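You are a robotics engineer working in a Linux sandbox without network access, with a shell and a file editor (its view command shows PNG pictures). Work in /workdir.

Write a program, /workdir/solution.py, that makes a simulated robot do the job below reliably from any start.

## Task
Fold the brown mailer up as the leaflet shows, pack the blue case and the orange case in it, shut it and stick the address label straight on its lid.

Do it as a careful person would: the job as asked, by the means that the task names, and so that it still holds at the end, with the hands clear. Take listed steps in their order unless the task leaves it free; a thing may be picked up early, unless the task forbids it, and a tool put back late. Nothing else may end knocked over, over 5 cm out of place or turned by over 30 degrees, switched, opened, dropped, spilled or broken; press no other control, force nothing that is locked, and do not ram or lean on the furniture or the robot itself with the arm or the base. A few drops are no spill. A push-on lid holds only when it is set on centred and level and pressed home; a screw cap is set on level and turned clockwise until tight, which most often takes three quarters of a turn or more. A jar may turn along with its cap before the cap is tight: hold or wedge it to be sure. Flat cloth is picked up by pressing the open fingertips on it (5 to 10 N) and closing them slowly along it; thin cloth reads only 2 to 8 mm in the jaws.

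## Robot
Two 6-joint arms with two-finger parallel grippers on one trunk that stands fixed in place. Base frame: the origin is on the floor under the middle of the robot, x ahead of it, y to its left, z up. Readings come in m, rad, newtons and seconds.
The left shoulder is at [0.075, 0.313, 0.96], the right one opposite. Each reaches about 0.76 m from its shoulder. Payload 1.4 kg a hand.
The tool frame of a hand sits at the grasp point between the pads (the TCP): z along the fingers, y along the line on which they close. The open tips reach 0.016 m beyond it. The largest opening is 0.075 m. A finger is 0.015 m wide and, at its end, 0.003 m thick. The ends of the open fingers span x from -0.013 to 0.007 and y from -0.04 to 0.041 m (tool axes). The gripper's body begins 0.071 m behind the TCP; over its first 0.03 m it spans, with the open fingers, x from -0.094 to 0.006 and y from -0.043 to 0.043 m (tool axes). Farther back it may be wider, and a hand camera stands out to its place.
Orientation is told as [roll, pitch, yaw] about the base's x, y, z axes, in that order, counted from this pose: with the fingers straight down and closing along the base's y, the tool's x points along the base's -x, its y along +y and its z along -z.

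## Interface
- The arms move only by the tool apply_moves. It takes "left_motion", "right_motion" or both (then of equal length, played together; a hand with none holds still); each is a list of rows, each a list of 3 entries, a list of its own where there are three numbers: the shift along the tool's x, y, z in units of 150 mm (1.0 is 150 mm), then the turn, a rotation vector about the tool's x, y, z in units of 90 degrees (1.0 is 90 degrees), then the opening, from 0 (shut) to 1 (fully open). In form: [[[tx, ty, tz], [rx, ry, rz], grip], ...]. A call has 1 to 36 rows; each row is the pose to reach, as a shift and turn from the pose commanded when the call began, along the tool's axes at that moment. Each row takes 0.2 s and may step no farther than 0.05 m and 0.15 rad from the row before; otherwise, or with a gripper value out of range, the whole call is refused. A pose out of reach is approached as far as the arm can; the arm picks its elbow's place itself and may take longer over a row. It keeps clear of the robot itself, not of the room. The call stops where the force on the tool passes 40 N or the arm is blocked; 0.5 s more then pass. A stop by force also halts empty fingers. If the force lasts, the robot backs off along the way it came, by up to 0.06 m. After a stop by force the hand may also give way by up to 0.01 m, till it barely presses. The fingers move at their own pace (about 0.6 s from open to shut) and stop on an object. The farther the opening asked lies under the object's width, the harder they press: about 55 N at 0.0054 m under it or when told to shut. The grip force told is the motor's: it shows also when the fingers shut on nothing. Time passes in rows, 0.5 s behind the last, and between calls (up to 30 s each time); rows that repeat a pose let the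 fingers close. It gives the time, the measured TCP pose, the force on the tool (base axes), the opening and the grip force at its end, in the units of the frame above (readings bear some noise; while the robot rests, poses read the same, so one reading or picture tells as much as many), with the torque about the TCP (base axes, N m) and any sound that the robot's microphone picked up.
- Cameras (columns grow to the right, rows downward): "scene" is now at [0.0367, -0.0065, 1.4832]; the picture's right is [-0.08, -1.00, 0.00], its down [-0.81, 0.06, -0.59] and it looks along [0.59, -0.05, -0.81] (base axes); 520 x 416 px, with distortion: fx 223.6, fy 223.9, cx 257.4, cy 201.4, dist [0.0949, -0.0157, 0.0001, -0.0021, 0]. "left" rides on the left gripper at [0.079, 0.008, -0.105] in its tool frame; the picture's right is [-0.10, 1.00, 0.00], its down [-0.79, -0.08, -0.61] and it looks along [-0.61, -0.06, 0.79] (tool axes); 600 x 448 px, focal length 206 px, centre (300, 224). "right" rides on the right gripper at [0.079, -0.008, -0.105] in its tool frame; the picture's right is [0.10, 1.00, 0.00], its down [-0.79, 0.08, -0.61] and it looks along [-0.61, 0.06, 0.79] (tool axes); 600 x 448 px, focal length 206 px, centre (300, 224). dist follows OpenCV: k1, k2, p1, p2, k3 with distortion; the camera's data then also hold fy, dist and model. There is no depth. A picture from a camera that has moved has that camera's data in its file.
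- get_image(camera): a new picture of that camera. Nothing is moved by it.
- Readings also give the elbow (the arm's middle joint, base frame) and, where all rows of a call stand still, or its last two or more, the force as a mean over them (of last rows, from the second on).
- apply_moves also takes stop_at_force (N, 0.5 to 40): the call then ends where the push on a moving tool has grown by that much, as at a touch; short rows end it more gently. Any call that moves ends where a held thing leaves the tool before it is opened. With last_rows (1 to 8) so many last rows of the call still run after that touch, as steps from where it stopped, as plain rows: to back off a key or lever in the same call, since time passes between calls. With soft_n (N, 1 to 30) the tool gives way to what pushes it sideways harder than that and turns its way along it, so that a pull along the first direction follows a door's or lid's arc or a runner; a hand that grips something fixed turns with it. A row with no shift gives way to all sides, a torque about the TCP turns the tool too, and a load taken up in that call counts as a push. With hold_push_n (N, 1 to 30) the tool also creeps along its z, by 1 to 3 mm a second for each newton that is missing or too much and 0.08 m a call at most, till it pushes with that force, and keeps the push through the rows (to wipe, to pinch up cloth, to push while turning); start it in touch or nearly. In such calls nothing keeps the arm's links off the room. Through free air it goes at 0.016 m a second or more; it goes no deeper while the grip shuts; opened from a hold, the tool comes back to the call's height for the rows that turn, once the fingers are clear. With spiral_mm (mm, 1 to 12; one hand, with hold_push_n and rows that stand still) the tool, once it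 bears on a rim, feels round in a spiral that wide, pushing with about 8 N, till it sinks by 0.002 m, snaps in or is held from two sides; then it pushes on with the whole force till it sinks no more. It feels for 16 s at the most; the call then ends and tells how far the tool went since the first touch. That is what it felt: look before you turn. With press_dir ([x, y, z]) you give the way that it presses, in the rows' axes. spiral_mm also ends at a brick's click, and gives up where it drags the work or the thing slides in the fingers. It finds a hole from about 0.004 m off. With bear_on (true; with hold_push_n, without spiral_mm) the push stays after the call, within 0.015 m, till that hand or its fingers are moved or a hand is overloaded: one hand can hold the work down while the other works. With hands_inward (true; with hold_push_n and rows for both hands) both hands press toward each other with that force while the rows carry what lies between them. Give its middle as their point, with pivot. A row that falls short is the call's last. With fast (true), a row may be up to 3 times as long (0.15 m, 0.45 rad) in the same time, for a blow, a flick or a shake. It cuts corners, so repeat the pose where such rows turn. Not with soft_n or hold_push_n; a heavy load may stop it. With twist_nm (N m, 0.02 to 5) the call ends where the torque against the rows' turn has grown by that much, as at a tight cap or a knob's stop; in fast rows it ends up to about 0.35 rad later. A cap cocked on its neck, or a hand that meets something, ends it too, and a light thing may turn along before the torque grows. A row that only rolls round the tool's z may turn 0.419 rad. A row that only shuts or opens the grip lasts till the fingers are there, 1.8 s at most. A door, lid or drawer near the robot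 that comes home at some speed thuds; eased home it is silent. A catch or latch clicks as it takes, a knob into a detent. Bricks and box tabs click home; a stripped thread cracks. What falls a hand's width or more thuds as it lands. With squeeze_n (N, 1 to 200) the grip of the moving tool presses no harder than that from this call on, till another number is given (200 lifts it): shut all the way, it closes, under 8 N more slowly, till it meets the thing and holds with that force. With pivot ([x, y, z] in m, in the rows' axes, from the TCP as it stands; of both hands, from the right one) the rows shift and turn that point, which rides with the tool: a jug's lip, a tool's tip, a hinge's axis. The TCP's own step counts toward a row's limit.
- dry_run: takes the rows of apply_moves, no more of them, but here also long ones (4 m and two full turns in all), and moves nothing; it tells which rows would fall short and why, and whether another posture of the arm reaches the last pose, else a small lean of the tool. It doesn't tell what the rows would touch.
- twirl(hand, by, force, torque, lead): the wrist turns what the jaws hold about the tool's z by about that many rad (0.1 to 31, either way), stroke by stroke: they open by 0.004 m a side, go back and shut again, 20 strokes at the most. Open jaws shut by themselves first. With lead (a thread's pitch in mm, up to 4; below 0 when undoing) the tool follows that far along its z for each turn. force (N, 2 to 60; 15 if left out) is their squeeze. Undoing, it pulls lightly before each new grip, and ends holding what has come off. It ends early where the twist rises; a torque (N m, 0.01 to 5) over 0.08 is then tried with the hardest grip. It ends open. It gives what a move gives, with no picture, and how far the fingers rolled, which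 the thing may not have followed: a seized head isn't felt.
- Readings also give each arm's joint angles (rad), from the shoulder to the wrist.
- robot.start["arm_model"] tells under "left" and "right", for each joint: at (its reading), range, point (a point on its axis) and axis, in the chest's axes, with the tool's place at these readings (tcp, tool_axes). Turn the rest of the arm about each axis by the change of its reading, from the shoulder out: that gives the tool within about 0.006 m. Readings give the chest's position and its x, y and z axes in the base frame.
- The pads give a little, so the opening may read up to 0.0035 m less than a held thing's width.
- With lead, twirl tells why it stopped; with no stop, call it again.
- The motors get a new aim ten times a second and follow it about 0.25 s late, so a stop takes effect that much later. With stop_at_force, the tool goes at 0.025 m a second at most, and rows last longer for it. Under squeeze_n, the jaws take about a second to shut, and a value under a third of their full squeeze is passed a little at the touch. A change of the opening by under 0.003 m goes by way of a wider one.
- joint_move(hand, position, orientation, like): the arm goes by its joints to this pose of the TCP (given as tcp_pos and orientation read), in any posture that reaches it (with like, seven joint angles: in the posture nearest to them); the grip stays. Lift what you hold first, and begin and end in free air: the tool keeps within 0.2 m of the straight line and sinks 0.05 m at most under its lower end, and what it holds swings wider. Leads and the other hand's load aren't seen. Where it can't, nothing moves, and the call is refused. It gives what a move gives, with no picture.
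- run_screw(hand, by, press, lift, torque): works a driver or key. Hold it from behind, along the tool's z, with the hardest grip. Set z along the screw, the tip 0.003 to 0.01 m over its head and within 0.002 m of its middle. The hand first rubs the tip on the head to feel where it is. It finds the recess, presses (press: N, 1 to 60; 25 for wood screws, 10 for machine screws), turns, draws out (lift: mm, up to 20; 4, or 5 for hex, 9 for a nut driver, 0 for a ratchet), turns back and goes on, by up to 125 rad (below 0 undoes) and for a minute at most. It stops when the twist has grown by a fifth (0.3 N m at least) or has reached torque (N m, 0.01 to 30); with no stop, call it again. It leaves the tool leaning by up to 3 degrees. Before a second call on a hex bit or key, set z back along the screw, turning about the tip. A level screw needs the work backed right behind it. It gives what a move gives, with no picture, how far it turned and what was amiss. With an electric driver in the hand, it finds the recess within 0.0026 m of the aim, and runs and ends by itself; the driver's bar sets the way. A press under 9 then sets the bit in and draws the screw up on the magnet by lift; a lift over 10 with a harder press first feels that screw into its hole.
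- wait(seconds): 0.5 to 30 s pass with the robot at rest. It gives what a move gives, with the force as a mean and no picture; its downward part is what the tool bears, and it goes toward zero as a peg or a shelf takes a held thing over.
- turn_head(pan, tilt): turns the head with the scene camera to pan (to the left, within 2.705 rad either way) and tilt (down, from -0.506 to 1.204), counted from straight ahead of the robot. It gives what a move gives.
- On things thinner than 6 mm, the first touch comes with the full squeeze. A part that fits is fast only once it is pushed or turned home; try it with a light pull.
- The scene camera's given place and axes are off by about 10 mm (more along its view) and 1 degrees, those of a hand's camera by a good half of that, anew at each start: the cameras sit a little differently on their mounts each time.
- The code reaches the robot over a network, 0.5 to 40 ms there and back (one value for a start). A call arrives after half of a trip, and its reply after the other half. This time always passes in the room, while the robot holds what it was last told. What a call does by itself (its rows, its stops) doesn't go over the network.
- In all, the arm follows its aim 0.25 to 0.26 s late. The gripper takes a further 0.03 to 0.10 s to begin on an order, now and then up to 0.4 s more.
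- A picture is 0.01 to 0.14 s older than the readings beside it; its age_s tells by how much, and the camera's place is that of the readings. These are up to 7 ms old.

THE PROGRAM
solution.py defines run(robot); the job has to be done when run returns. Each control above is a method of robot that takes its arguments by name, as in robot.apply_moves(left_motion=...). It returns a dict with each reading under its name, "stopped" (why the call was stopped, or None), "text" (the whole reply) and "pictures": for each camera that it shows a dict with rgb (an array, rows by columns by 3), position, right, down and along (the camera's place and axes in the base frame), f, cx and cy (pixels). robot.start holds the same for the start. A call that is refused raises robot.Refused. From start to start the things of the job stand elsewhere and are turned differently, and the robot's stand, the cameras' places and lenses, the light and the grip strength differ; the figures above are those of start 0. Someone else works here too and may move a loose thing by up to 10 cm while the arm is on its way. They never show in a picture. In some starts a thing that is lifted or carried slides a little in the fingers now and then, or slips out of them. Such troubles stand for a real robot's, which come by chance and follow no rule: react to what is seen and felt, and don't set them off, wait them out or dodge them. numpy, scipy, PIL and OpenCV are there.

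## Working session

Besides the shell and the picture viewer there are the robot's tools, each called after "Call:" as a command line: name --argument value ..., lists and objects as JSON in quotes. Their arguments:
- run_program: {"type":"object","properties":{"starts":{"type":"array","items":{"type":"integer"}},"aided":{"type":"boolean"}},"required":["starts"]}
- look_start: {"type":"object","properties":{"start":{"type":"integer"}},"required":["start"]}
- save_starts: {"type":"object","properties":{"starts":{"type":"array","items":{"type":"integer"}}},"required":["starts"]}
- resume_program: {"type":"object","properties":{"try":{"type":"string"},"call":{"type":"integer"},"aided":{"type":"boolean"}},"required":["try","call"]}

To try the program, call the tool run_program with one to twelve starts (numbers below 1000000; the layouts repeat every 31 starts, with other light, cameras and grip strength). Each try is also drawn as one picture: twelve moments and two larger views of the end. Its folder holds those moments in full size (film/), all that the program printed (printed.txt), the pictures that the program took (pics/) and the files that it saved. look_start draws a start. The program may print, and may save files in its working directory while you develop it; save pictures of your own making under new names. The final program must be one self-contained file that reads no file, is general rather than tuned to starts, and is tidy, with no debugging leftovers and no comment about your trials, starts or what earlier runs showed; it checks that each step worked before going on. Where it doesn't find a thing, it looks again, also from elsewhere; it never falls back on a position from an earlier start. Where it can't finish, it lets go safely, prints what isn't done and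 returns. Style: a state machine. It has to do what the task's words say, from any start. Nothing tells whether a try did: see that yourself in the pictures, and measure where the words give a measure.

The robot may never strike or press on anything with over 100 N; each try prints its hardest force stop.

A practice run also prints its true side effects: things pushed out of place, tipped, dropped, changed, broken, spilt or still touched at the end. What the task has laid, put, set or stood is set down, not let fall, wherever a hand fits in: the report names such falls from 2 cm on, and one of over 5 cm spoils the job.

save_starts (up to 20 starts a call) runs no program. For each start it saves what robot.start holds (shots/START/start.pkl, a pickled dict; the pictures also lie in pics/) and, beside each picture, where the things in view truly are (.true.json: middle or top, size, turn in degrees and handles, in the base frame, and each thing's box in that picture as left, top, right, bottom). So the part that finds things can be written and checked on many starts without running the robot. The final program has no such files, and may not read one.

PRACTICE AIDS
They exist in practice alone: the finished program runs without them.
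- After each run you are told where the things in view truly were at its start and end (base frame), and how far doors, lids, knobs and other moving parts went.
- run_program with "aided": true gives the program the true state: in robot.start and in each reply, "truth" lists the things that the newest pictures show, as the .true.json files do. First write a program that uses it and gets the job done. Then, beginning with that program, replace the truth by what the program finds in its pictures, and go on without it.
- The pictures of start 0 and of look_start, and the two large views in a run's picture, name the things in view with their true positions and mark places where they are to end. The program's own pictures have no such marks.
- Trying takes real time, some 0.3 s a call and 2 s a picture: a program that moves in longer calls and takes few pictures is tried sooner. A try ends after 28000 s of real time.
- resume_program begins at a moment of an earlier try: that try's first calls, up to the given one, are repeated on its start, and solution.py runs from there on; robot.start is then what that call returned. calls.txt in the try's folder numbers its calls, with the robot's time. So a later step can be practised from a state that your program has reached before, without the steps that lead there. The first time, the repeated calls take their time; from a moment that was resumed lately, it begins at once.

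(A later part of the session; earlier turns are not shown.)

```bash
cd /workdir; sed -n 341,660p src/j_job.py
```

```text
            light = way.but(EZ * 0.004, width / OPENING)
            self.run(hand, way.but(grip=0.18), way.but(EZ * 0.007, 0.18), light, rest=3, squeeze_n=200)
            before = self[hand].tip()[2]
            self.move({hand: [light.but(push=-14 * EZ), light.but(-EZ * 0.014, push=-14 * EZ)]}, ramp=4, step=0.003, rest=2)
            slid = before - self[hand].tip()[2] > 0.007
            self.run(hand, light.but(-EZ * 0.011), ramp=8)
            self.run(hand, way.but(-EZ * 0.007, 0.18), rest=1)
            if self.clicked and slid:
                break
            width += -0.0003 if slid else 0.0005
        self.run(hand, way.but(grip=0.18), step=0.005)
        if not self.clicked:
            raise Trouble("the tab of the %s side didn't click home" % hand)
        self.done.add(hand + " side")
        return "swap_hands" if hand == "left" else "place_box"

    def swap_hands(self):
        """Hold the box by its finished side, and carry it to where the right hand has room."""
        if not self.shut("left", 50, side_grip(self.mailer, "left"), (5, 16)):
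            raise Trouble("the left hand didn't get hold of the side wall")
        self.side = "right"
        if not self.parked("right"):
            self.let_go("right", 0.25, 0.07)
            self.go("right", PARK["right"].but([0.05, 0.12, 0]))
        self.fold(front=83)
        self.carry_box(self.stations["right"])
        self.measure({"back": 3, "lid": 3})
        return "fold_ears"

    def review_side(self):
        """See how far a side has got, and take hold of the box again if it was lost."""
        hand, holder = self.side, OTHER[self.side]
        self.withdraw(hand)
        if self[holder].holds:
            self.ease(holder)
        else:
            self.withdraw(holder)
        stages = [side_folds(hand, *folds) for folds in ((3, 0), (30, 0), (50, 0), (52, 60), (60, 110), (90, 180))]
        m = self.measure({"back": 6, "lid": 3, hand + " outer": 8, hand + " inner": 12}, [stages])
        if not self[holder].holds and hand + " side" not in self.done and hand == "left":
            return "review_front"
        if not self[holder].holds or hand + " side" in self.done:
            self.take_side()
            return "swap_hands"
        if hand + " front ear" not in self.done or m[hand + " outer"] < 25:
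            return "fold_ears"
        self.clicked = m[hand + " top"] + m[hand + " inner"] > 150  # it stays rolled by itself only with its tab in
        if self.clicked:
            self.go(hand, side_grip(m, hand, 0.5).back(0.075))
            self.run(hand, side_grip(m, hand, 0.5).but(EZ * 0.003), step=0.015)
            return "seat_side"
        if hand == "left" and m["back"] < 82:
            self.nudge_back()
        self.meet_side()
        return "roll_side"

    # ------------------------------------------------------------ packing and closing

    def place_box(self):
        """Carry the box to where it is packed and shut."""
        if not self.parked("right"):
            self.let_go("right", 0.4, 0.08)
            self.park("right")
        self.fold(BOXED)
        self.choose_station("closing", but=[name for name in CASES if name + " case" in self.done])
        self.carry_box(self.stations["closing"])
        self.let_go("left", 0.45, 0.08)
        return "pack"

    def pack(self):
        """Lay the cases side by side into the box."""
        for _ in range(6):
            self.park()
            self.measure({"back": 3, "lid": 3})
            view = self.look()
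            inside = {name: self.case_in_box(name, view) for name in CASES}
            self.done -= {name + " case" for name in CASES}
            self.done |= {name + " case" for name in CASES if inside[name] is not None}
            outside = [name for name in CASES if inside[name] is None]
            if not outside:
                return "fold_wings"
            for name in outside:
                self.spot_case(name)
            name = max(outside, key=lambda name: self.case_hold(name, self.cases[name], [PACKING_LEAN])[2])
            room = self.case_hold(name, self.cases[name], [PACKING_LEAN])[2]
            if room < 0.002:
                rim = rim_points(self.mailer)
                self.move_case(name, np.c_[rim, np.full(len(rim), 0.02)], room)
            taken = [x for x in inside.values() if x is not None]
            self.pack_case(name, -30 * np.sign(taken[0]) if taken else 30)
        raise Trouble("the cases don't stay in the box")

    def hold_flap(self, hand, x):
        """Pinch the tuck flap. The hand goes along with the lid as the pinch bends it, so that the box stays where it is."""
        def opened(m):
            return flap_grip(m.but(flap=max(10, m["flap"])), hand, x, np.clip(flap_slope(m), 25, 60), 0.8)

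        self.go(hand, opened(self.mailer).back(0.06))
        m = self.confirm({"back": 3, "lid": 4, "flap": 8})
        self.run(hand, opened(m), step=0.015)
        tilt = np.clip(flap_slope(m), 20, 60)
        bend = tilt - flap_slope(m)
        self.fold(lid=m["lid"] + 0.35 * bend, flap=m["flap"] + 0.65 * bend)
        if not self.shut(hand, 40, flap_grip(self.mailer, hand, x, tilt)):
            raise Trouble("the %s hand missed the tuck flap" % hand)
        self.run(hand, flap_grip(self.mailer, hand, x, tilt, push=(0, -3)))

    def measure_lid(self):
        """See the box with its lid standing open, and how far its wings are folded."""
        wings = [hand + " wing" for hand in HANDS]
        return self.measure({"back": 3, "lid": 4, "flap": 8} | dict.fromkeys(wings, 10),
                            [[{wing: angle} for angle in (0, 30, 60, 95)] for wing in wings])

    def fold_wings(self):
        """Fold each wing of the lid in, while the other hand steadies the lid by its tuck flap."""
        for turn, hand in enumerate(("right", "left") * 3):
            s, wing = -SIDE[hand], hand + " wing"
            enough = 92 if turn < 4 else 84
            if self.measure_lid()[wing] < enough:
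                self.hold_flap(OTHER[hand], -25 * s)
                m = self.measure({"back": 3, "lid": 5, "flap": 8})
                self.overbend(hand, wing, (s * (LID_X + 32), 160), 178, 2.2, aim(lean(60, 90 - 100 * s), -s * EX), (30, 45, 60, 75),
                              counter=self[OTHER[hand]].goal.but(push=m.way(0, -3.5, -3)))
                self.park(hand)
                self.let_go(OTHER[hand], 0.8, 0.07)
                self.fold(lid=0, flap=8, back=83)
                self.park()
            elif self.mailer[OTHER[hand] + " wing"] >= enough:
                self.fold(WINGS_IN)
                return "bend_flap"
        raise Trouble("the lid's wings don't stay folded")

    def bend_flap(self):
        """Crease the tuck flap with the right hand."""
        self.hold_flap("right", BENDING_X)
        m = self.mailer.but(back=81)
        for lid, tilt in ((-4, 35), (-14, 55), (-18, 72), (-20, 87)):
            if tilt > flap_slope(m):
                self.run("right", flap_grip(m.but(lid=lid, flap=tilt + 9 - lid), "right", BENDING_X, tilt, push=(0.7, -2.5)), step=0.015)
        self.wait(3)
        self.run("right", flap_grip(m.but(back=83, lid=0, flap=62), "right", BENDING_X, 55), step=0.02)
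        self.let_go("right", 0.8, 0.07)
        self.fold(back=83, lid=0, flap=56)
        self.park("right")
        self.measure({"back": 3, "lid": 4, "flap": 10})
        return "tuck_lid"

    def tuck_lid(self):
        """Hold the flap bent between the left fingertips and bring the lid down, till the right hand takes it over."""
        def standing(m):
            return m.but(back=83, lid=max(0, m["back"] + m["lid"] - 83), flap=56)

        self.go("left", flap_press(standing(self.mailer), 15, 1, off=25))
        m = standing(self.confirm({"back": 3, "lid": 4, "flap": 8}))
        self.run("left", flap_press(m, 5, 1, off=4), step=0.01)
        for lid, flap, tilt, grip, press, down in ((5, 72, 5, 1, 0.3, 1.5), (8, 95, 0, 0.9, 1, 2), (8, 112, 0, 0.65, 1.3, 2)):
            self.run("left", flap_press(m.but(lid=m["lid"] + lid, flap=flap), tilt, grip, press=press, down=down), step=0.01)
        for back, lid, flap, tilt, down, forward in (
                (84, 8, 130, 0, 2, 0), (85, 10, 140, 0, 2, 0), (90, 20, 140, 8, 3, 0.5), (90, 32, 140, 16, 2.5, 0),
                (90, 45, 136, 20, 2.5, 0), (90, 56, 128, 20, 2.5, 0), (90, 65, 116, 20, 2.5, 0), (90, 73, 104, 20, 2.5, 0)):
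            pose = m.but(back=back, lid=max(lid, m["lid"] + 8), flap=flap)
            self.run("left", flap_span(pose, tilt, 32 if lid < 60 else 26, down, forward), step=0.01)
            _, behind, below = (self["left"].goal.tip - self["left"].tip()) @ m.R
            if lid == 10 and behind > 0.007 and below < -0.012:
                self.fold(lid=m["lid"] + 5, flap=50)
                raise Trouble("the tuck flap doesn't bend")
            if lid >= 45 and self.lag("left") > 0.025:
                self.fold(back=86, lid=lid - 20, flap=80)
                raise Trouble("the lid catches on the box")
        self.mailer = m = m.but(lid=84, flap=86)
        self.meet_lid()
        way = self["left"].goal.back(0, 0.9)
        self.run("left", way.but(m.way(0, -0.012, 0.006)), way.but(m.way(-0.02, -0.015, 0.06)), step=0.01)
        self.park("left")
        return "press_lid"

    def meet_lid(self):
        self.go("right", lid_press(self.mailer, off=25), margin=0.005)
        self.run("right", lid_press(self.mailer, off=4), lid_press(self.mailer, press=3), step=0.008)

    def press_lid(self):
        """Press the lid home with the right hand, and draw it toward the front wall, which seats the flap."""
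        if self.parked("right"):
            self.meet_lid()
        m = self.mailer.but(back=83)
        self.run("right", *[lid_press(m.but(lid=lid), press=force) for lid, force in ((90, 3), (95, 4), (98, 6))], step=0.008, rest=1)
        way = self["right"].goal
        self.run("right", way.but(m.way(0, -0.008, 0), push=m.way(0, -2.5, -7)), step=0.004, rest=2)
        self.wait(10)
        self.lift_off("right", 0.05)
        self.fold(SHUT)
        self.park()
        return "check_lid"

    def check_lid(self):
        """Look at the lid from the side, to see that it has stayed down."""
        m = self.measure({"back": 3})
        view = self.peer("left", m.at(0, -10, 58), m.at(-215, -45, 125))
        seen = self.measure({"z": 0.004, "back": 2, "lid": 6}, [[{"lid": angle} for angle in (45, 60, 75, 90)]], view)
        gaping = 180 - seen["back"] - seen["lid"]
        self.mailer = m.but(back=seen["back"], lid=seen["lid"])
        self.park("left")
        self.done.discard("lid")
        if gaping > 4.5 and self.visits["press_lid"] < 3 + ("label" in self.done):
            return "press_lid"
        if gaping > 12:
            raise Trouble("the lid doesn't stay shut")
        self.done.add("lid")
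        self.fold(SHUT)
        return None if "label" in self.done else "take_label"

    def review_box(self):
        """See how the box stands, and fetch it if it has been moved to where the hands have no room."""
        self.clear_hands()
        lids = [{"lid": angle} for angle in (0, 20, 40, 55, 90)] if self.visits["tuck_lid"] else [{}]
        m = self.measure({"back": 3, "lid": 6, "flap": 12}, [lids])
        if m["lid"] > 35:
            return "press_lid"
        if apart(m, self.stations["closing"]) > 0.025 and self.station_room("closing", m) < 0.002:
            self.take_side()
            return "place_box"
        return "fold_wings" if self.done >= {name + " case" for name in CASES} else "pack"

    # ------------------------------------------------------------ the label

    def take_label(self):
        """Pinch the end of the label that stands out from the feeder, and peel it off upward."""
        self.find_label(self.look())
        self.choose_label_hold([self.mailer])

        def way(y, z, grip):
            return label_way(self.label, self.label_hold, (0, y, z), grip, self.label_rise)

        self.go("right", way(-62, 13, 0.5))
        fit = Fit(self.label, [self.look("right")], {"x": 0.004, "y": 0.004, "yaw": 3}, "bright")
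        note("label", self.label, fit); compare(self)  #DEV
        if fit.share > 0.7 and apart(fit.thing, self.label) < 0.015:
            self.set_label(fit.thing)
        else:
            before = self.label
            self.find_label(self.look())
            if apart(before, self.label) > 0.01:
                raise Moved("the label has been moved")
        rise = self.label_rise * DEG
        self.run("right", way(-24, 1, 0.5), step=0.01)
        self.shut("right", 20, way(-11 - 13 * np.cos(rise), 13 * np.sin(rise), 0))
        self.run("right", *[way(y, z, 0) for y, z in ((-22, 15), (-20, 25), (-14, 45), (-10, 75))], step=0.005)
        return "stick_label"

    def sight_label(self):
        """Hold the label over the lid and look at both. Gives the box as the right hand has to take it to be, for the label to land right."""
        m = self.measure()
        self.go("right", label_way(m, self.label_hold, (LABEL_X, -8, 110), 0, 30))
        x, y, z = m.at(LABEL_X, -8 + 24 * np.cos(30 * DEG), 110 - 24 * np.sin(30 * DEG))
        usual = Label(x=x, y=y, z=z - TABLE, yaw=m["yaw"], pitch=-30)
        view = self.peer("left", usual.middle, usual.middle + m.way(-0.07, 0.01, 0.19))
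        m = self.measure(view=view)
        rough, _ = search(view, usual, view.evidence("bright"), range(-24, 25, 6), (x - 0.025, x + 0.025), (y - 0.025, y + 0.025), z - TABLE, 0.002)
        fit = Fit(rough, [view], {"x": 0.003, "y": 0.003, "z": 0.003, "yaw": 4, "pitch": 4}, "paper")
        note("held label", usual, fit, TRUTH.get("address label"))  #DEV
        if fit.count < 15 or fit.share < 0.5:
            raise Trouble("the right hand doesn't hold the label")
        turn = fit.thing["yaw"] - usual["yaw"]
        pinch = m.at(LABEL_X, -8, 0) + usual.at(0, -24, 0) - fit.thing.at(0, -24, 0)
        return m.placed((LABEL_X, -8), pinch, m["yaw"] - turn)

    def stick_label(self):
        """Lay the label on the lid, hold it there with the left hand, let it go and smooth it down."""
        aimed = self.sight_label()
        m = self.mailer

        def way(y, z, rise=25, grip=0.0, down=0):
            return label_way(aimed, self.label_hold, (LABEL_X, y, z), grip, rise, down)

        self.run("right", way(-8, 110, 30), way(-8, 95, 30), way(-9, 87, 30), step=0.006)
        self.run("right", way(-13, 76, 27), way(-14, 67), way(-14, 62, down=1), step=0.004, rest=1)
        self.go("left", wipe_way(m, LABEL_X, 30, 85), margin=0.008)
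        self.run("left", wipe_way(m, LABEL_X, 30, 64), wipe_way(m, LABEL_X, 30, 58, 2), wipe_way(m, LABEL_X, 30, 58, 6), step=0.006, rest=1)
        self.run("right", way(-14, 67, grip=0.16), rest=1, squeeze_n=200)
        self.run("right", way(-35, 68, grip=0.16), way(-50, 80, grip=0.16), step=0.004)
        self.park("right")
        self.run("left", wipe_way(m, LABEL_X, 5, 58, 6), wipe_way(m, LABEL_X, -24, 58, 6), step=0.006)
        self.lift_off("left", 0.05)
        self.park()
        return "smooth_label"

    def smooth_label(self):
        """See that the label lies on the lid, and press its corners on."""
        m = self.measure()
        view = self.peer("left", m.at(0, 0, 58), m.at(-70, -10, 250))
        m = self.measure(view=view)
        x, y, z = m.at(LABEL_X, 0, 58)
        rough, filled = search(view, Label(x=x, y=y, z=z - TABLE, yaw=m["yaw"]), view.evidence("bright"), range(-40, 41, 8),
                               (x - 0.035, x + 0.035), (y - 0.05, y + 0.05), z - TABLE, 0.002)
        fit = Fit(rough, [view], {"x": 0.003, "y": 0.003, "yaw": 4}, "paper")
        note("stuck label %.2f" % filled, fit, m.own(fit.thing.middle), fit.thing["yaw"] - m["yaw"]); dev_label()  #DEV
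        if filled < 0.4 or fit.share < 0.6:
            raise Trouble("the label doesn't lie on the lid")
        corners = [m.own(fit.thing.at(x, y, 0))[:2] for x, y in ((-15, 24), (15, 24), (15, -24), (-15, -24))]
        self.go("left", wipe_way(m, *corners[0], 85), margin=0.008)
        for x, y in corners:
            self.run("left", *[wipe_way(m, x, y, z, down) for z, down in ((72, 0), (62, 0), (58, 2), (58, 6))], step=0.008, rest=1)
            self.run("left", wipe_way(m, x, y, 58), wipe_way(m, x, y, 72), step=0.008, ramp=3)
        self.lift_off("left")
        self.park()
        dev_label()  #DEV
        self.done.add("label")
        return "check_lid"

    def review_label(self):
        """See whether the label is still on its feeder, in the right hand or on the lid."""
        self.withdraw("left")
        if not self.parked("right"):
            self.lift_off("right", 0.04)
            self.go("right", PARK["right"].but(grip=self["right"].goal.grip))
        with suppress(Trouble):
            self.find_label(self.look())
            return "take_label"
        return "smooth_label" if self["right"].goal.grip else "stick_label"
```

```bash
cd /workdir; cat src/a_geom.py src/b_rig.py
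```

```text
import re
from collections import Counter
from contextlib import suppress
from functools import cached_property

import cv2
import numpy as np
from scipy.ndimage import gaussian_filter1d
from scipy.optimize import least_squares
from scipy.sparse.csgraph import dijkstra
from scipy.spatial.transform import Rotation

# ---------------------------------------------------------------- geometry

TABLE = 0.74
HANDS = ("left", "right")
SIDE = {"left": 1, "right": -1}
OTHER = {"left": "right", "right": "left"}
DOWN = np.diag([-1.0, 1.0, -1.0])
EX, EY, EZ = np.eye(3)
DEG = np.pi / 180


def rot_x(a):
    c, s = np.cos(a), np.sin(a)
    return np.array([[1, 0, 0], [0, c, -s], [0, s, c]])


def rot_y(a):
    c, s = np.cos(a), np.sin(a)
    return np.array([[c, 0, s], [0, 1, 0], [-s, 0, c]])


def rot_z(a):
    c, s = np.cos(a), np.sin(a)
    return np.array([[c, -s, 0], [s, c, 0], [0, 0, 1]])


def rot(vector):
    return cv2.Rodrigues(np.asarray(vector, float))[0]


def rotvec(R):
    return Rotation.from_matrix(R).as_rotvec()


def unit(v):
    v = np.asarray(v, float)
    return v / np.linalg.norm(v)


def wrap(a, period=2 * np.pi):
    return (a + period / 2) % period - period / 2


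def aim(fingers, camera_side):
    """Tool axes with the fingers along one direction and the camera toward another."""
    z = unit(fingers)
    y = unit(np.cross(z, camera_side))
    return np.array([np.cross(y, z), y, z]).T


# ---------------------------------------------------------------- arm kinematics

Q_LOW = np.array([-2.583, -1.536, 0.44, -1.536, 0.035, -2.059])
Q_HIGH = np.array([3.019, 2.059, 3.054, 1.536, 3.107, 2.059])
UPPER, FORE, FORE_BEND = 0.264, np.hypot(0.245, 0.06), np.arctan2(0.06, 0.245)
REACH = 0.5134
WRIST = np.array([0.044, 0, 0.1663])
SAG = np.outer([0, 0.002, 0.0017, 0.006, 0.007, 0.008], [10, 8, 4, 4, 8]) * (np.arange(6)[:, None] < [2, 3, 3, 4, 6])


def shoulder(hand):
    return np.array([0.06, 0.3 * SIDE[hand], 0.96])


def solve_joints(hand, p, R):
    """Joint angles that give a tool pose, or come nearest to it; and how much of the arm's reach is left there."""
    s = SIDE[hand]
    w = p - R @ WRIST - shoulder(hand)
    pan = np.arctan2(w[1], w[0])
    M = rot_z(-pan) @ R @ DOWN
    pitch, lean, roll = np.arctan2(M[0, 2], M[2, 2]), -np.arcsin(M[1, 2]), np.arctan2(M[1, 0], M[1, 1])
    r, z = np.hypot(w[0], w[1]) - 0.02 + 0.074 * np.sin(pitch), w[2] + 0.074 * np.cos(pitch)
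    bend = np.arccos(np.clip((min(r * r + z * z, REACH ** 2) - UPPER ** 2 - FORE ** 2) / (2 * UPPER * FORE), -1, 1))
    q2 = np.arctan2(r, z) - np.arctan2(FORE * np.sin(bend), UPPER + FORE * np.cos(bend))
    q3 = bend + FORE_BEND
    return np.array([-s * pan, q2, q3, pitch - q2 - q3 + np.pi, np.pi / 2 + s * lean, s * roll]), REACH - np.hypot(r, z)


def joints_for(hand, p, R):
    return solve_joints(hand, p, R)[0]


def chain(hand, q):
    """Tool position and axes at some joint angles, with a point on each joint's axis and its direction."""
    s = SIDE[hand]
    R = rot_z(-s * q[0])
    points, axes = [shoulder(hand), shoulder(hand) + R @ [0.02, 0, 0]], [-s * EZ] + [R[:, 1]] * 3
    for angle, link in ((q[1], [0, 0, UPPER]), (q[2] - np.pi / 2, [0.245, 0, 0.06]), (q[3] - np.pi / 2, [0, 0, -0.074])):
        R = R @ rot_y(angle)
        points.append(points[-1] + R @ link)
    axes.append(s * R[:, 0])
    R = R @ rot_x(s * (q[4] - np.pi / 2)) @ rot_z(s * q[5])
    axes.append(s * R[:, 2])
    return points[-1] + R @ DOWN @ WRIST, R @ DOWN, np.array(points + points[-1:]), np.array(axes)


def sagged(hand, q):
    """Joint angles as the arm's own weight bends them."""
    p, R, points, axes = chain(hand, q)
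    masses = np.array([(points[1] + points[2]) / 2, (points[2] + points[3]) / 2, points[3], points[4], p - R @ [0.04, 0, 0.11]])
    arms = masses[None] - points[:, None]
    return q + np.sum(SAG * (axes[:, None, 1] * arms[..., 0] - axes[:, None, 0] * arms[..., 1]), 1)


# ---------------------------------------------------------------- moving the arms

OPENING = 0.075
TIP = 0.016
STIFFNESS = np.array([80.0, 80.0, 80.0, 11.0, 10.0, 10.0])
FRICTION_LAG = np.array([3.0, 7.5, 6.0, 4.5, 4.5, 4.5]) * 1e-3
USUAL_OFFSETS, USUAL_SHIFT = np.array([0, -0.03, 0.01, 0, 0, 0]), np.array([0.004, 0, -0.001])


class Trouble(Exception):
    """A step could not be done."""


class Slipped(Trouble):
    """A held thing has left the jaws."""


class Way:
    """A waypoint: true tool position and axes, the opening, and the force that the fingertips are to exert."""

    def __init__(self, p, R, grip, push=(0, 0, 0)):
        self.p, self.R, self.grip, self.push = np.array(p, float), R, grip, np.array(push, float)

    @property
    def tip(self):
        return self.p + self.R[:, 2] * TIP

    def back(self, distance, grip=None):
        """The waypoint drawn back along the fingers, with no push."""
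        return self.but(-self.R[:, 2] * distance, grip, (0, 0, 0))

    def but(self, shift=(0, 0, 0), grip=None, push=None):
        return Way(self.p + shift, self.R, self.grip if grip is None else grip, self.push if push is None else push)

    def toward(self, other, t):
        return Way(self.p + (other.p - self.p) * t, self.R @ rot(rotvec(self.R.T @ other.R) * t),
                   self.grip + (other.grip - self.grip) * t, self.push + (other.push - self.push) * t)


def at_tip(point, R, grip=0.0, finger=0, push=(0, 0, 0)):
    """The waypoint that puts the end of a finger (+1, -1; 0 for their middle) at a point."""
    return Way(point - R @ [0, finger * grip * OPENING / 2, TIP], R, grip, push)


def in_steps(last, goals, step, turn, ramp=1.0):
    """Rows (a waypoint for each hand) that lead through others with no more than a given shift, turn and change of force."""
    rows = []
    for goal in goals:
        n = max(max(np.linalg.norm(way.p - last[h].p) / step, np.linalg.norm(rotvec(last[h].R.T @ way.R)) / turn,
                    np.linalg.norm(way.push - last[h].push) / ramp) for h, way in goal.items())
        n = max(1, int(np.ceil(n - 1e-6)))
        rows += [{h: last[h].toward(way, k / n) for h, way in goal.items()} for k in range(1, n + 1)]
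        last = goal
    return rows


class Arm:
    """One arm: what it was last told, how its readings map to where it truly is, and the width of what it holds."""

    def __init__(self, hand, reply):
        self.hand = hand
        self.offsets, self.shift = USUAL_OFFSETS, USUAL_SHIFT
        self.mount_p, self.mount_R = np.zeros(3), np.eye(3)
        self.trend = np.zeros(6)
        self.holds, self.taken_at, self.load = 0.0, None, None
        self.update(reply)
        self.resync(self.gap / OPENING)

    def update(self, reply):
        h = self.hand
        self.read = (np.array(reply[h + "_tcp_pos"], float),
                     Rotation.from_euler("xyz", reply[h + "_orientation"]).as_matrix() @ DOWN)
        self.force = np.array(reply[h + "_wrist_force"], float)
        self.gap, self.squeeze = float(reply[h + "_finger_gap"]), float(reply[h + "_grip_force"])

    def resync(self, grip):
        self.told = self.read
        self.goal = Way(*self.pose, min(grip, 1.0))
        self.last_q = joints_for(self.hand, *self.read)

    @property
    def pose(self):
        p, R = chain(self.hand, sagged(self.hand, joints_for(self.hand, *self.read)) + self.offsets)[:2]
        return p + self.shift, R

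    @property
    def now(self):
        return Way(*self.pose, min(self.gap / OPENING, 1.0))

    def tip(self, finger=0):
        p, R = self.pose
        return p + R @ [0, finger * self.gap / 2, TIP]

    def stiffness(self, way):
        """The force that each metre of lag at the fingertips stands for."""
        p, R, points, axes = chain(self.hand, joints_for(self.hand, way.p, way.R))
        levers = np.cross(axes, way.tip - points)
        return np.linalg.inv(levers.T @ (levers / STIFFNESS[:, None]))

    def joint_margin(self, way):
        """How far the arm is from the end of its joints' range at a waypoint, both as it is read and in truth.
        A quarter metre of reach counts as a radian."""
        (read, read_reach), (true, true_reach) = (solve_joints(self.hand, way.p - shift, way.R) for shift in (self.shift, 0))
        q = np.array([read - self.offsets, true])
        return min(np.delete(q - Q_LOW, 2, 1).min(), (Q_HIGH - q).min(), 4 * read_reach, 4 * true_reach)

    def aims(self, way):
        """The joint angles to ask for at a waypoint, allowing for the joints' offsets and softness."""
        q = joints_for(self.hand, way.p - self.shift, way.R)
        p, R, points, axes = chain(self.hand, q)
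        torque = np.sum(axes * np.cross(p + R[:, 2] * TIP - points, way.push), 1)
        return 2 * q - sagged(self.hand, q) - self.offsets + torque / STIFFNESS

    def order(self, way):
        """The pose to command next for a waypoint, allowing for the joints' friction too."""
        if self.joint_margin(way) < -0.06:
            raise Trouble("a pose is out of the %s arm's reach" % self.hand)
        q = self.aims(way)
        self.trend = np.clip(self.trend + (q - self.last_q) / FRICTION_LAG, -1, 1)
        self.last_q = q
        return chain(self.hand, np.clip(q + self.trend * FRICTION_LAG, Q_LOW + 0.01, Q_HIGH - 0.01))[:2]


class Rig:
    """Both arms and the cameras."""

    def __init__(self, robot):
        self.robot = robot
        self.reply = robot.start
        self.clicked = False
        self.arms = {h: Arm(h, robot.start) for h in HANDS}

    def __getitem__(self, hand):
        return self.arms[hand]

    def take(self, reply):
        self.reply = reply
        self.clicked |= "heard: click" in reply["text"]
        for arm in self.arms.values():
            arm.update(reply)
        dev_reply(self, reply)  #DEV

    def wait(self, seconds):
        self.take(self.robot.wait(seconds=seconds))

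    def move(self, paths, step=0.035, turn=0.11, ramp=2.0, rest=0, **options):
        """Lead one or both hands through waypoints, in step with each other. Tells whether they got there."""
        paths = {h: path if isinstance(path, list) else [path] for h, path in paths.items()}
        goals = [{h: path[min(i, len(path) - 1)] for h, path in paths.items()} for i in range(max(map(len, paths.values())))]
        ways = in_steps({h: self[h].goal for h in paths}, goals, step, turn, ramp)
        rows = [{h: Way(*self[h].order(way[h]), way[h].grip) for h in paths} for way in ways + ways[-1:] * rest]
        while rows:
            rows = in_steps({h: Way(*self[h].told, self[h].goal.grip) for h in rows[0]}, rows, 0.049, 0.148)
            played = self._play(rows[:36], options)
            if not played:
                dev_moved(self, paths, False)  #DEV
                return False
            if self.reply["stopped"]:
                held = {h: Way(*arm.order(arm.goal), arm.goal.grip) for h, arm in self.arms.items() if h not in paths}
                rows, played = [held | row for row in rows], played - 1
            rows = rows[played:]
        dev_moved(self, paths, True)  #DEV
        for h in paths:
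            self[h].goal = goals[-1][h]
        return True

    def _play(self, rows, options):
        """Play up to 36 rows. Tells how many of them were begun, or 0 if it is no use going on."""
        motion = {}
        for h in rows[0]:
            p, R = self[h].told
            motion[h + "_motion"] = [[(R.T @ (row[h].p - p) / 0.15).tolist(), (rotvec(R.T @ row[h].R) / (np.pi / 2)).tolist(),
                                      float(np.clip(row[h].grip, 0, 1))] for row in rows]
        self.take(self.robot.apply_moves(**motion, **options))
        text = self.reply["text"]
        stop = re.search(r"stopped in row (\d+)", text)
        short = re.search(r"\(row (\d+): [^;]*; short by ([\d.]+) m and ([\d.]+) rad", text)
        if not self.reply["stopped"] and not short:
            for h, row in rows[-1].items():
                self[h].told = row.p, row.R
            return len(rows)
        last = int((stop or short)[1]) if stop or short else len(rows)
        for h, row in rows[last - 1].items():
            self[h].resync(row.grip)
        if not self.reply["stopped"]:
            return last if float(short[2]) < 0.02 and float(short[3]) < 0.12 else 0
        for arm in self.arms.values():
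            arm.told = arm.read
        loose = re.search(r"\((\w+) hand\): the held thing left the tool", text)
        return last if loose and self[loose[1]].gap >= 0.25 * self[loose[1]].holds else 0
```

```bash
cd /workdir; cat src/g_poses.py; cat dev/hooks.py
```

```text
# ---------------------------------------------------------------- waypoints on the mailer (degrees and millimetres)

FRONT_GRASP = (42, 19, 33)
HANG = {"roll": 17, "pitch": -32}
SIDE_SWING = {"left": 25, "right": 28}
FLAP_LEAN = {"left": 32, "right": 44}
BENDING_X = -6
PACKING_LEAN = 25
CASE_LEANS = (25, 10, 40, -5, 55, -20, -35)


def heading(azimuth, rise, swing=0, camera=1):
    """Tool axes with one pad above the other: the wrist lies toward an azimuth, raised, then swung toward the camera's side."""
    return rot_z(azimuth * DEG) @ aim(lean(90 - rise, 0), EY * camera) @ rot_y(-swing * DEG)


def across(hand, forward, outward):
    """Tool axes with the jaws across the front and back of the box, leaning to its front and to the hand's own side."""
    s = -SIDE[hand]
    return rot_x(forward * DEG) @ rot_y(s * outward * DEG) @ aim(-EZ, s * EX)


def astride(hand, outward, forward):
    """Tool axes with the jaws across a side wall, leaning to the hand's own side and to the front."""
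    return rot_y(-SIDE[hand] * outward * DEG) @ rot_x(forward * DEG) @ aim(-EZ, -EY)


def finger_toward(R, way):
    return np.sign(R[:, 1] @ way)


def turned(way, point, vector, shift=(0, 0, 0)):
    Q = rot(vector)
    return Way(point + Q @ (way.p - point) + shift, Q @ way.R, way.grip, way.push)


def side_folds(hand, outer, rolled):
    """The folds of a side: its outer wall, and the two creases that roll the inner wall over it."""
    return {hand + " outer": outer, hand + " top": rolled / 2, hand + " inner": rolled / 2}


def side_done(hand):
    return side_folds(hand, 90, 180) | {hand + " front ear": 89, hand + " back ear": 89, "back": 83}


def end_way(m, lift, r, tilt, grip, above=0, inward=0, up=0, down=0):
    """The left hand's lower fingertip at the end of the flat left side, which is lifted by an angle."""
    along, normal = rot_y(lift * DEG) @ -EX, rot_y(lift * DEG) @ EZ
    R = m.R @ heading(180, 90 - tilt)
    return at_tip(m.at(*[-FLOOR_X, -24, 1.5] + along * r + normal * above), R, grip, finger_toward(R, -EZ),
                  m.way(*normal * up - along * inward - EZ * down))


def hanging(m):
    """The blank as it hangs from the left hand, with its flap on the table and its front wall up in the air."""
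    return m.but(HANG, propped=1)


def lifted_way(m):
    """The left hand holding the hanging blank by the end of its left side."""
    return at_tip(m.at(-184, -22, 8), m.R @ rot_x(-2 * DEG) @ heading(180, 3), push=(0, 0, 0.3))


def front_way(m, grasp, push=(0, 0)):
    """The right hand on the front wall, wherever the folds put that. The push is to the back and up."""
    x, r, swing = grasp
    point, Q = m.on("front", x, -FLOOR_Y - r)
    return at_tip(point, Q @ heading(-90, 0, swing), push=m.way(0, *push))


def spun(m, to, t):
    """The mailer part of the way to another place, turning about the middle of its back crease."""
    return m.placed((0, FLOOR_Y), m.at(0, FLOOR_Y, 0) * (1 - t) + to.at(0, FLOOR_Y, 0) * t, m["yaw"] + (to["yaw"] - m["yaw"]) * t)


def swung_back(m, to, t):
    """The mailer, held by its front wall, part of the way from being creased to another place: it turns first."""
    place = m.placed((0, FLOOR_Y), spun(m, to, t ** 4).at(0, FLOOR_Y, 0), m["yaw"] + (to["yaw"] - m["yaw"]) * t)
    return place.but(plate=84 - 36 * t ** 0.5, front=2, z=0.01)


def side_way(m, hand, outer, rolled, tilt, r=38, y=-8, off=6, above=0, grip=0, press=0, pull=(0, 0)):
    """A fingertip on the outside of a side's inner wall, r from its crease. The pull is outward and up."""
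    s = -SIDE[hand]
    point, Q = m.but(side_folds(hand, outer, rolled)).on(hand + " inner", s * (145 + r), y, -off)
    R = m.R @ astride(hand, tilt, SIDE_SWING[hand])
    return at_tip(point + EZ * above / 1000, R, grip, finger_toward(R, m.R @ rot_y(s * tilt * DEG) @ EX * -s),
                  Q[:, 2] * press + m.way(s * pull[0], 0, pull[1]))


def roll_way(m, hand, rolled, r, outside, pull):
    """One fingertip on the inner wall of an upright side, and the other one some way outside the side."""
    inside = abs(m.own(side_way(m, hand, 92, rolled, 0, r, off=0).tip)[0])
    return side_way(m, hand, 92, rolled, 0, r, off=0, grip=(85 + outside - inside) / 75, pull=pull)


def side_grip(m, hand, grip=0):
    """The jaws round a finished side wall; further forward if the lid's wing is in the way."""
    y, forward = (-15, 50) if m[hand + " wing"] > 45 else (0, 25)
    return at_tip(m.at(-SIDE[hand] * 80, y, 14), m.R @ astride(hand, 0, forward), grip)


def case_grip(case, grip, forward=PACKING_LEAN):
    """The jaws round a case, leaning along it."""
    return at_tip(case.at(0, 0, 8), case.R @ astride("left", 0, forward), grip)


def flap_slope(m):
    """How far the tuck flap leans forward."""
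    return m["back"] + m["lid"] + m["flap"] - 90


def flap_grip(m, hand, x, tilt, grip=0.0, push=(0, 0)):
    """The jaws round the tuck flap, near its crease. The push is to the back and up."""
    point = m.on("flap", x, FLAP_Y + 12 + 2.5 * grip)[0]
    return at_tip(point, m.R @ across(hand, tilt, FLAP_LEAN[hand]), grip, push=m.way(0, *push))


def flap_press(m, tilt, grip, off=2, press=0, down=0):
    """The left hand's front fingertip on the outside of the tuck flap."""
    point, Q = m.on("flap", -12, FLAP_Y + 37, -off)
    R = m.R @ across("left", tilt, 35)
    return at_tip(point, R, grip, finger_toward(R, m.way(0, -1, 0)), Q[:, 2] * press - EZ * down)


def flap_span(m, tilt, r, down, forward=0):
    """The left hand's front fingertip on the tuck flap and its other one on the lid, which keeps the flap bent."""
    point, (crease, Q) = m.on("flap", -12, FLAP_Y + r, 0)[0], m.on("lid", -12, FLAP_Y, 0)
    R = m.R @ across("left", tilt, 35)
    front = finger_toward(R, m.way(0, -1, 0))
    gap = (crease - point) @ Q[:, 2] / (-front * R[:, 1] @ Q[:, 2])
    return at_tip(point, R, gap / OPENING, front, m.way(0, -forward, -down))


def lid_press(m, off=0, press=0):
    """The right hand's closed fingertips on the lid."""
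    point, Q = m.on("lid", 45, LID_Y + 75, -off)
    return at_tip(point, m.R @ across("right", 0, 40), push=Q[:, 2] * press)


def label_way(thing, hold, point, grip, rise=25, down=0):
    """The right hand as it holds the label (swing, camera's side), at a point in the label's own frame or in the box's."""
    swing, camera = hold
    return at_tip(thing.at(*point), thing.R @ heading(-90, rise, swing * camera, camera), grip, push=-EZ * down)


def wipe_way(m, x, y, z, down=0):
    return at_tip(m.at(x, y, z), m.R @ aim(lean(30, 160), -EX), push=-EZ * down)


# ---- development hooks
import pickle, time, os, traceback
np.set_printoptions(precision=1, suppress=True, linewidth=250)
LOG = open('log.txt', 'a')
TRUTH, CLOCK, VIEWS = {}, [0.0], []
def true_state(name):
    t = TRUTH.get(name)
    return t and dict(x=t['centre'][0], y=t['centre'][1], yaw=t['yaw'])
def true_folds():
    return {n[13:].replace('wall top','top').replace(' wall','').replace('lid wing','wing').replace('tuck ',''): t['now'] for n, t in TRUTH.items() if 'now' in t and 'mailer' in n}
short = lambda n: ''.join(w[0] for w in n.split()) if ' ' in n else n
def show(a):
    if isinstance(a, Fit): return '%s n%d/%.2f' % (show(a.thing), a.count, a.share) + ' sd ' + ' '.join('%.1f' % (v * (1000 if k in 'xyz' else 1)) for k, v in a.spread.items())
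    if isinstance(a, Thing): return '<' + ' '.join('%s %.0f' % (short(k), v * (1000 if k in ('x', 'y', 'z') else 1)) for k, v in a.state.items() if not isinstance(a, Mailer) or k in ('x', 'y', 'z', 'yaw', 'roll', 'pitch', 'plate', 'front', 'back', 'lid', 'flap')) + '>'
    if isinstance(a, float): return '%.3f' % a
    return str(a).replace('array', '').replace('\n', '')
def note(*a): print('%4.0f' % CLOCK[0], *map(show, a), file=LOG, flush=True)
def dev_truth(reply):
    if 'truth' in reply: TRUTH.update({t['name']: t for t in reply['truth']})
SEEN = {}
def dev_folds(force=False):
    out = []
    for k, v in sorted(true_folds().items()):
        if abs(v - SEEN.get(k, 0)) > (1.5 if k == 'back' else 2.5) or (force and abs(v) > 3): SEEN[k] = v; out.append('%s %.0f' % (short(k), v))
    return ' '.join(out)
def dev_off(m):
    t = TRUTH.get('brown mailer')
    if not t or not m: return ''
    R, c = m.frames['floor']; d = (np.array(t['centre']) - (c + R[:, 2] * .0012)) @ rot_z(m['yaw'] * DEG) * 1000
    return 'm %.0f %.0f %.0f' % tuple(d) + (' %.0fd' % wrap(t['yaw'] - m['yaw'], 360) if t['tilt'] < 60 else '') + (' t%d' % t['tilt'] if t['tilt'] else '')
LAST = {}
def dev_reply(rig, reply):
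    CLOCK[0] = reply.get('time', CLOCK[0]); dev_truth(reply); LAST['n'] = LAST.get('n', 0) + 1
    for l in reply['text'].split('\n'):
        if l and (':' not in l or any(k in l for k in ('reach', 'sound', 'heard', 'click', 'stop'))) and 'so far' not in l: note('   >>', l[:200])
def dev_moved(rig, paths, ok):
    names = [f.name for f in traceback.extract_stack() if f.name not in ('run', 'run_both', 'move', 'dev_moved', 'work', '<module>', '<lambda>')]
    m = getattr(rig, 'mailer', None); folds = dev_folds()
    if not m or ('go' in names and not folds and ok) or 'calibrate' in names: return
    o = ['  .' + names[-1][:10]]
    for h in paths:
        a = rig[h]; Z = rot_z(m['yaw'] * DEG); w = paths[h][-1]
        o.append('%s(%.0f %.0f %.0f) lag(%.0f %.0f %.0f) g%.1f' % (h[0], *((a.tip() - m.middle * [1, 1, 0] - EZ * TABLE) @ Z * 1000), *((a.tip() - w.tip) @ Z * 1000), a.gap * 1000))
    note(*o, folds, '|', dev_off(m))
def dev_fit(cell, fit, free, views=()):
    if views: dev_save('fit_%d' % views[0].number, dict(state=fit.thing.state, views=[v.number for v in views], free=free, start=cell.mailer.state))
    T = true_folds(); m = fit.thing
    note('  fit n%d/%.2f' % (fit.count, fit.share), dev_off(m), *['%s %.0f(%s)' % (short(k), m[k] * (1000 if k in 'xyz' else 1), '%.0f' % T[k] if k in T else '') for k in free or {} if k not in ('x', 'y', 'yaw')])
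STOP = []
class Halt(Exception): pass
CALLS = [0]
class Counted:
    def __init__(s, robot): s._r = robot
    def __getattr__(s, name):
        f = getattr(s._r, name)
        if name in ('start', 'Refused'): return f
        def call(**k):
            CALLS[0] += 1; r = f(**k); CLOCK[0] = r.get('time', CLOCK[0]); return r
        return call
def dev_state(cell, state):
    note('STATE', state, '#%d' % CALLS[0], 'at', cell.mailer, dev_folds(True), 'cpu %.0f' % time.process_time())
    dev_save('at_%s' % state, freeze(cell.__dict__) | {'_time': CLOCK[0], '_call': CALLS[0]})
    if state in STOP: raise Halt()
def dev_run(robot, stop=(), state=None, before=None):
    import glob
    STOP.extend(stop); dev_truth(robot.start); robot = Counted(robot); t = robot.start.get('time', 0)
    if t > 0:
        for path in sorted(glob.glob('/workdir/runs/*/at_*.pkl'), key=os.path.getmtime, reverse=True):
            d = pickle.load(open(path, 'rb'))
            if abs(d['_time'] - t) < 0.16 and (not state or path.endswith('at_%s.pkl' % state)): break
        else: note('NO STATE FOR', t); return
        job = object.__new__(Job); job.__dict__.update(getattr(Job, 'dev_defaults', {})); job.__dict__.update(thaw(d)); job.robot, job.reply = robot, robot.start; job.visits = Counter(job.visits)
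        state = os.path.basename(path)[3:-4]; CALLS[0] = d.get('_call', 0); CLOCK[0] = t; note('resumed', path)
    else: job = Job(robot)
    try:
        if before: state = before(job) or state
        job.work(*[state] * bool(state)); note('DONE', dev_folds(True))
    except Halt: note('HALT')
    except Exception as e: note('FAIL', repr(e)[:150], [(f.name, f.lineno) for f in traceback.extract_tb(e.__traceback__)][2:], dev_folds(True))
    return job
def dev_side(tag):
    T = true_folds(); a, b, c = (T.get('left ' + k, 0) for k in ('outer', 'top', 'inner'))
    note('  side', tag, '%.1f %.1f %.1f' % (a, b, c), 'end %.1f' % (55.2 * np.sin(a * DEG) + 6.5 * np.sin((a + b) * DEG) + 53.3 * np.sin((a + b + c) * DEG)))
def dev_view(cell, camera, view, reply):
    dev_truth(reply)
    if 'truth' in reply or True:
        v = dict(view.__dict__); v['rgb'] = cv2.imencode('.png', np.uint8(np.clip(view.rgb + .5, 0, 255)))[1]; v['open'] = cv2.imencode('.png', np.uint8(view.open))[1]
        n = len(VIEWS); VIEWS.append(camera); view.number = n
        with open('views.pkl', 'ab') as f: pickle.dump(dict(n=n, t=CLOCK[0], camera=camera, view=v, belief=cell.mailer and cell.mailer.state, truth=dict(TRUTH)), f)
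def dev_save(name, data): pickle.dump(data, open(name + '.pkl', 'wb'))
def freeze(o):
    if isinstance(o, Thing): return ('thing', type(o).__name__, o.state)
    if isinstance(o, (Way, Arm, Bench)): return ('object', type(o).__name__, freeze(o.__dict__))
    if isinstance(o, dict): return {k: freeze(v) for k, v in o.items() if k not in ('robot', 'reply')}
    if isinstance(o, list): return [freeze(v) for v in o]
    return o
def thaw(o):
    if isinstance(o, tuple) and o and isinstance(o[0], str) and o[0] == 'thing': return globals()[o[1]](**o[2])
    if isinstance(o, tuple) and o and isinstance(o[0], str) and o[0] == 'object':
        x = object.__new__(globals()[o[1]]); x.__dict__.update(thaw(o[2])); return x
    if isinstance(o, dict): return {k: thaw(v) for k, v in o.items()}
    if isinstance(o, list): return [thaw(v) for v in o]
    return o
def dev_keep(cell, name):
    dev_save(name, freeze(cell.__dict__)); note('kept', name, cell.reply['time'])
def compare(cell, tag=''):
    o = [tag]
    for name, t in (('brown mailer', cell.mailer), ('blue case', cell.cases.get('blue')), ('orange case', cell.cases.get('orange')), ('address label', cell.label)):
        s = true_state(name)
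        if s and t: o.append('%s %.0f %.0f %.1f' % (name[:4], (t['x'] - s['x']) * 1e3, (t['y'] - s['y']) * 1e3, wrap(t['yaw'] - s['yaw'], 180)))
    note('belief-truth', *o)
def dev_trouble(job, e):
    note('TROUBLE', repr(e)[:150], [(f.name, f.lineno) for f in traceback.extract_tb(e.__traceback__)][1:], dev_folds(True))
def dev_label():
    l, m = TRUTH.get('address label'), TRUTH.get('brown mailer')
    if l and m: note('true label', (np.array(l['centre']) - m['centre']) @ rot_z(m['yaw'] * DEG) * 1000, 'turn', wrap(l['yaw'] - m['yaw'], 180), 'tilt', l['tilt'], l['foot_top_z'])
Job.dev_defaults = dict(clicked=False, visits=Counter())
```

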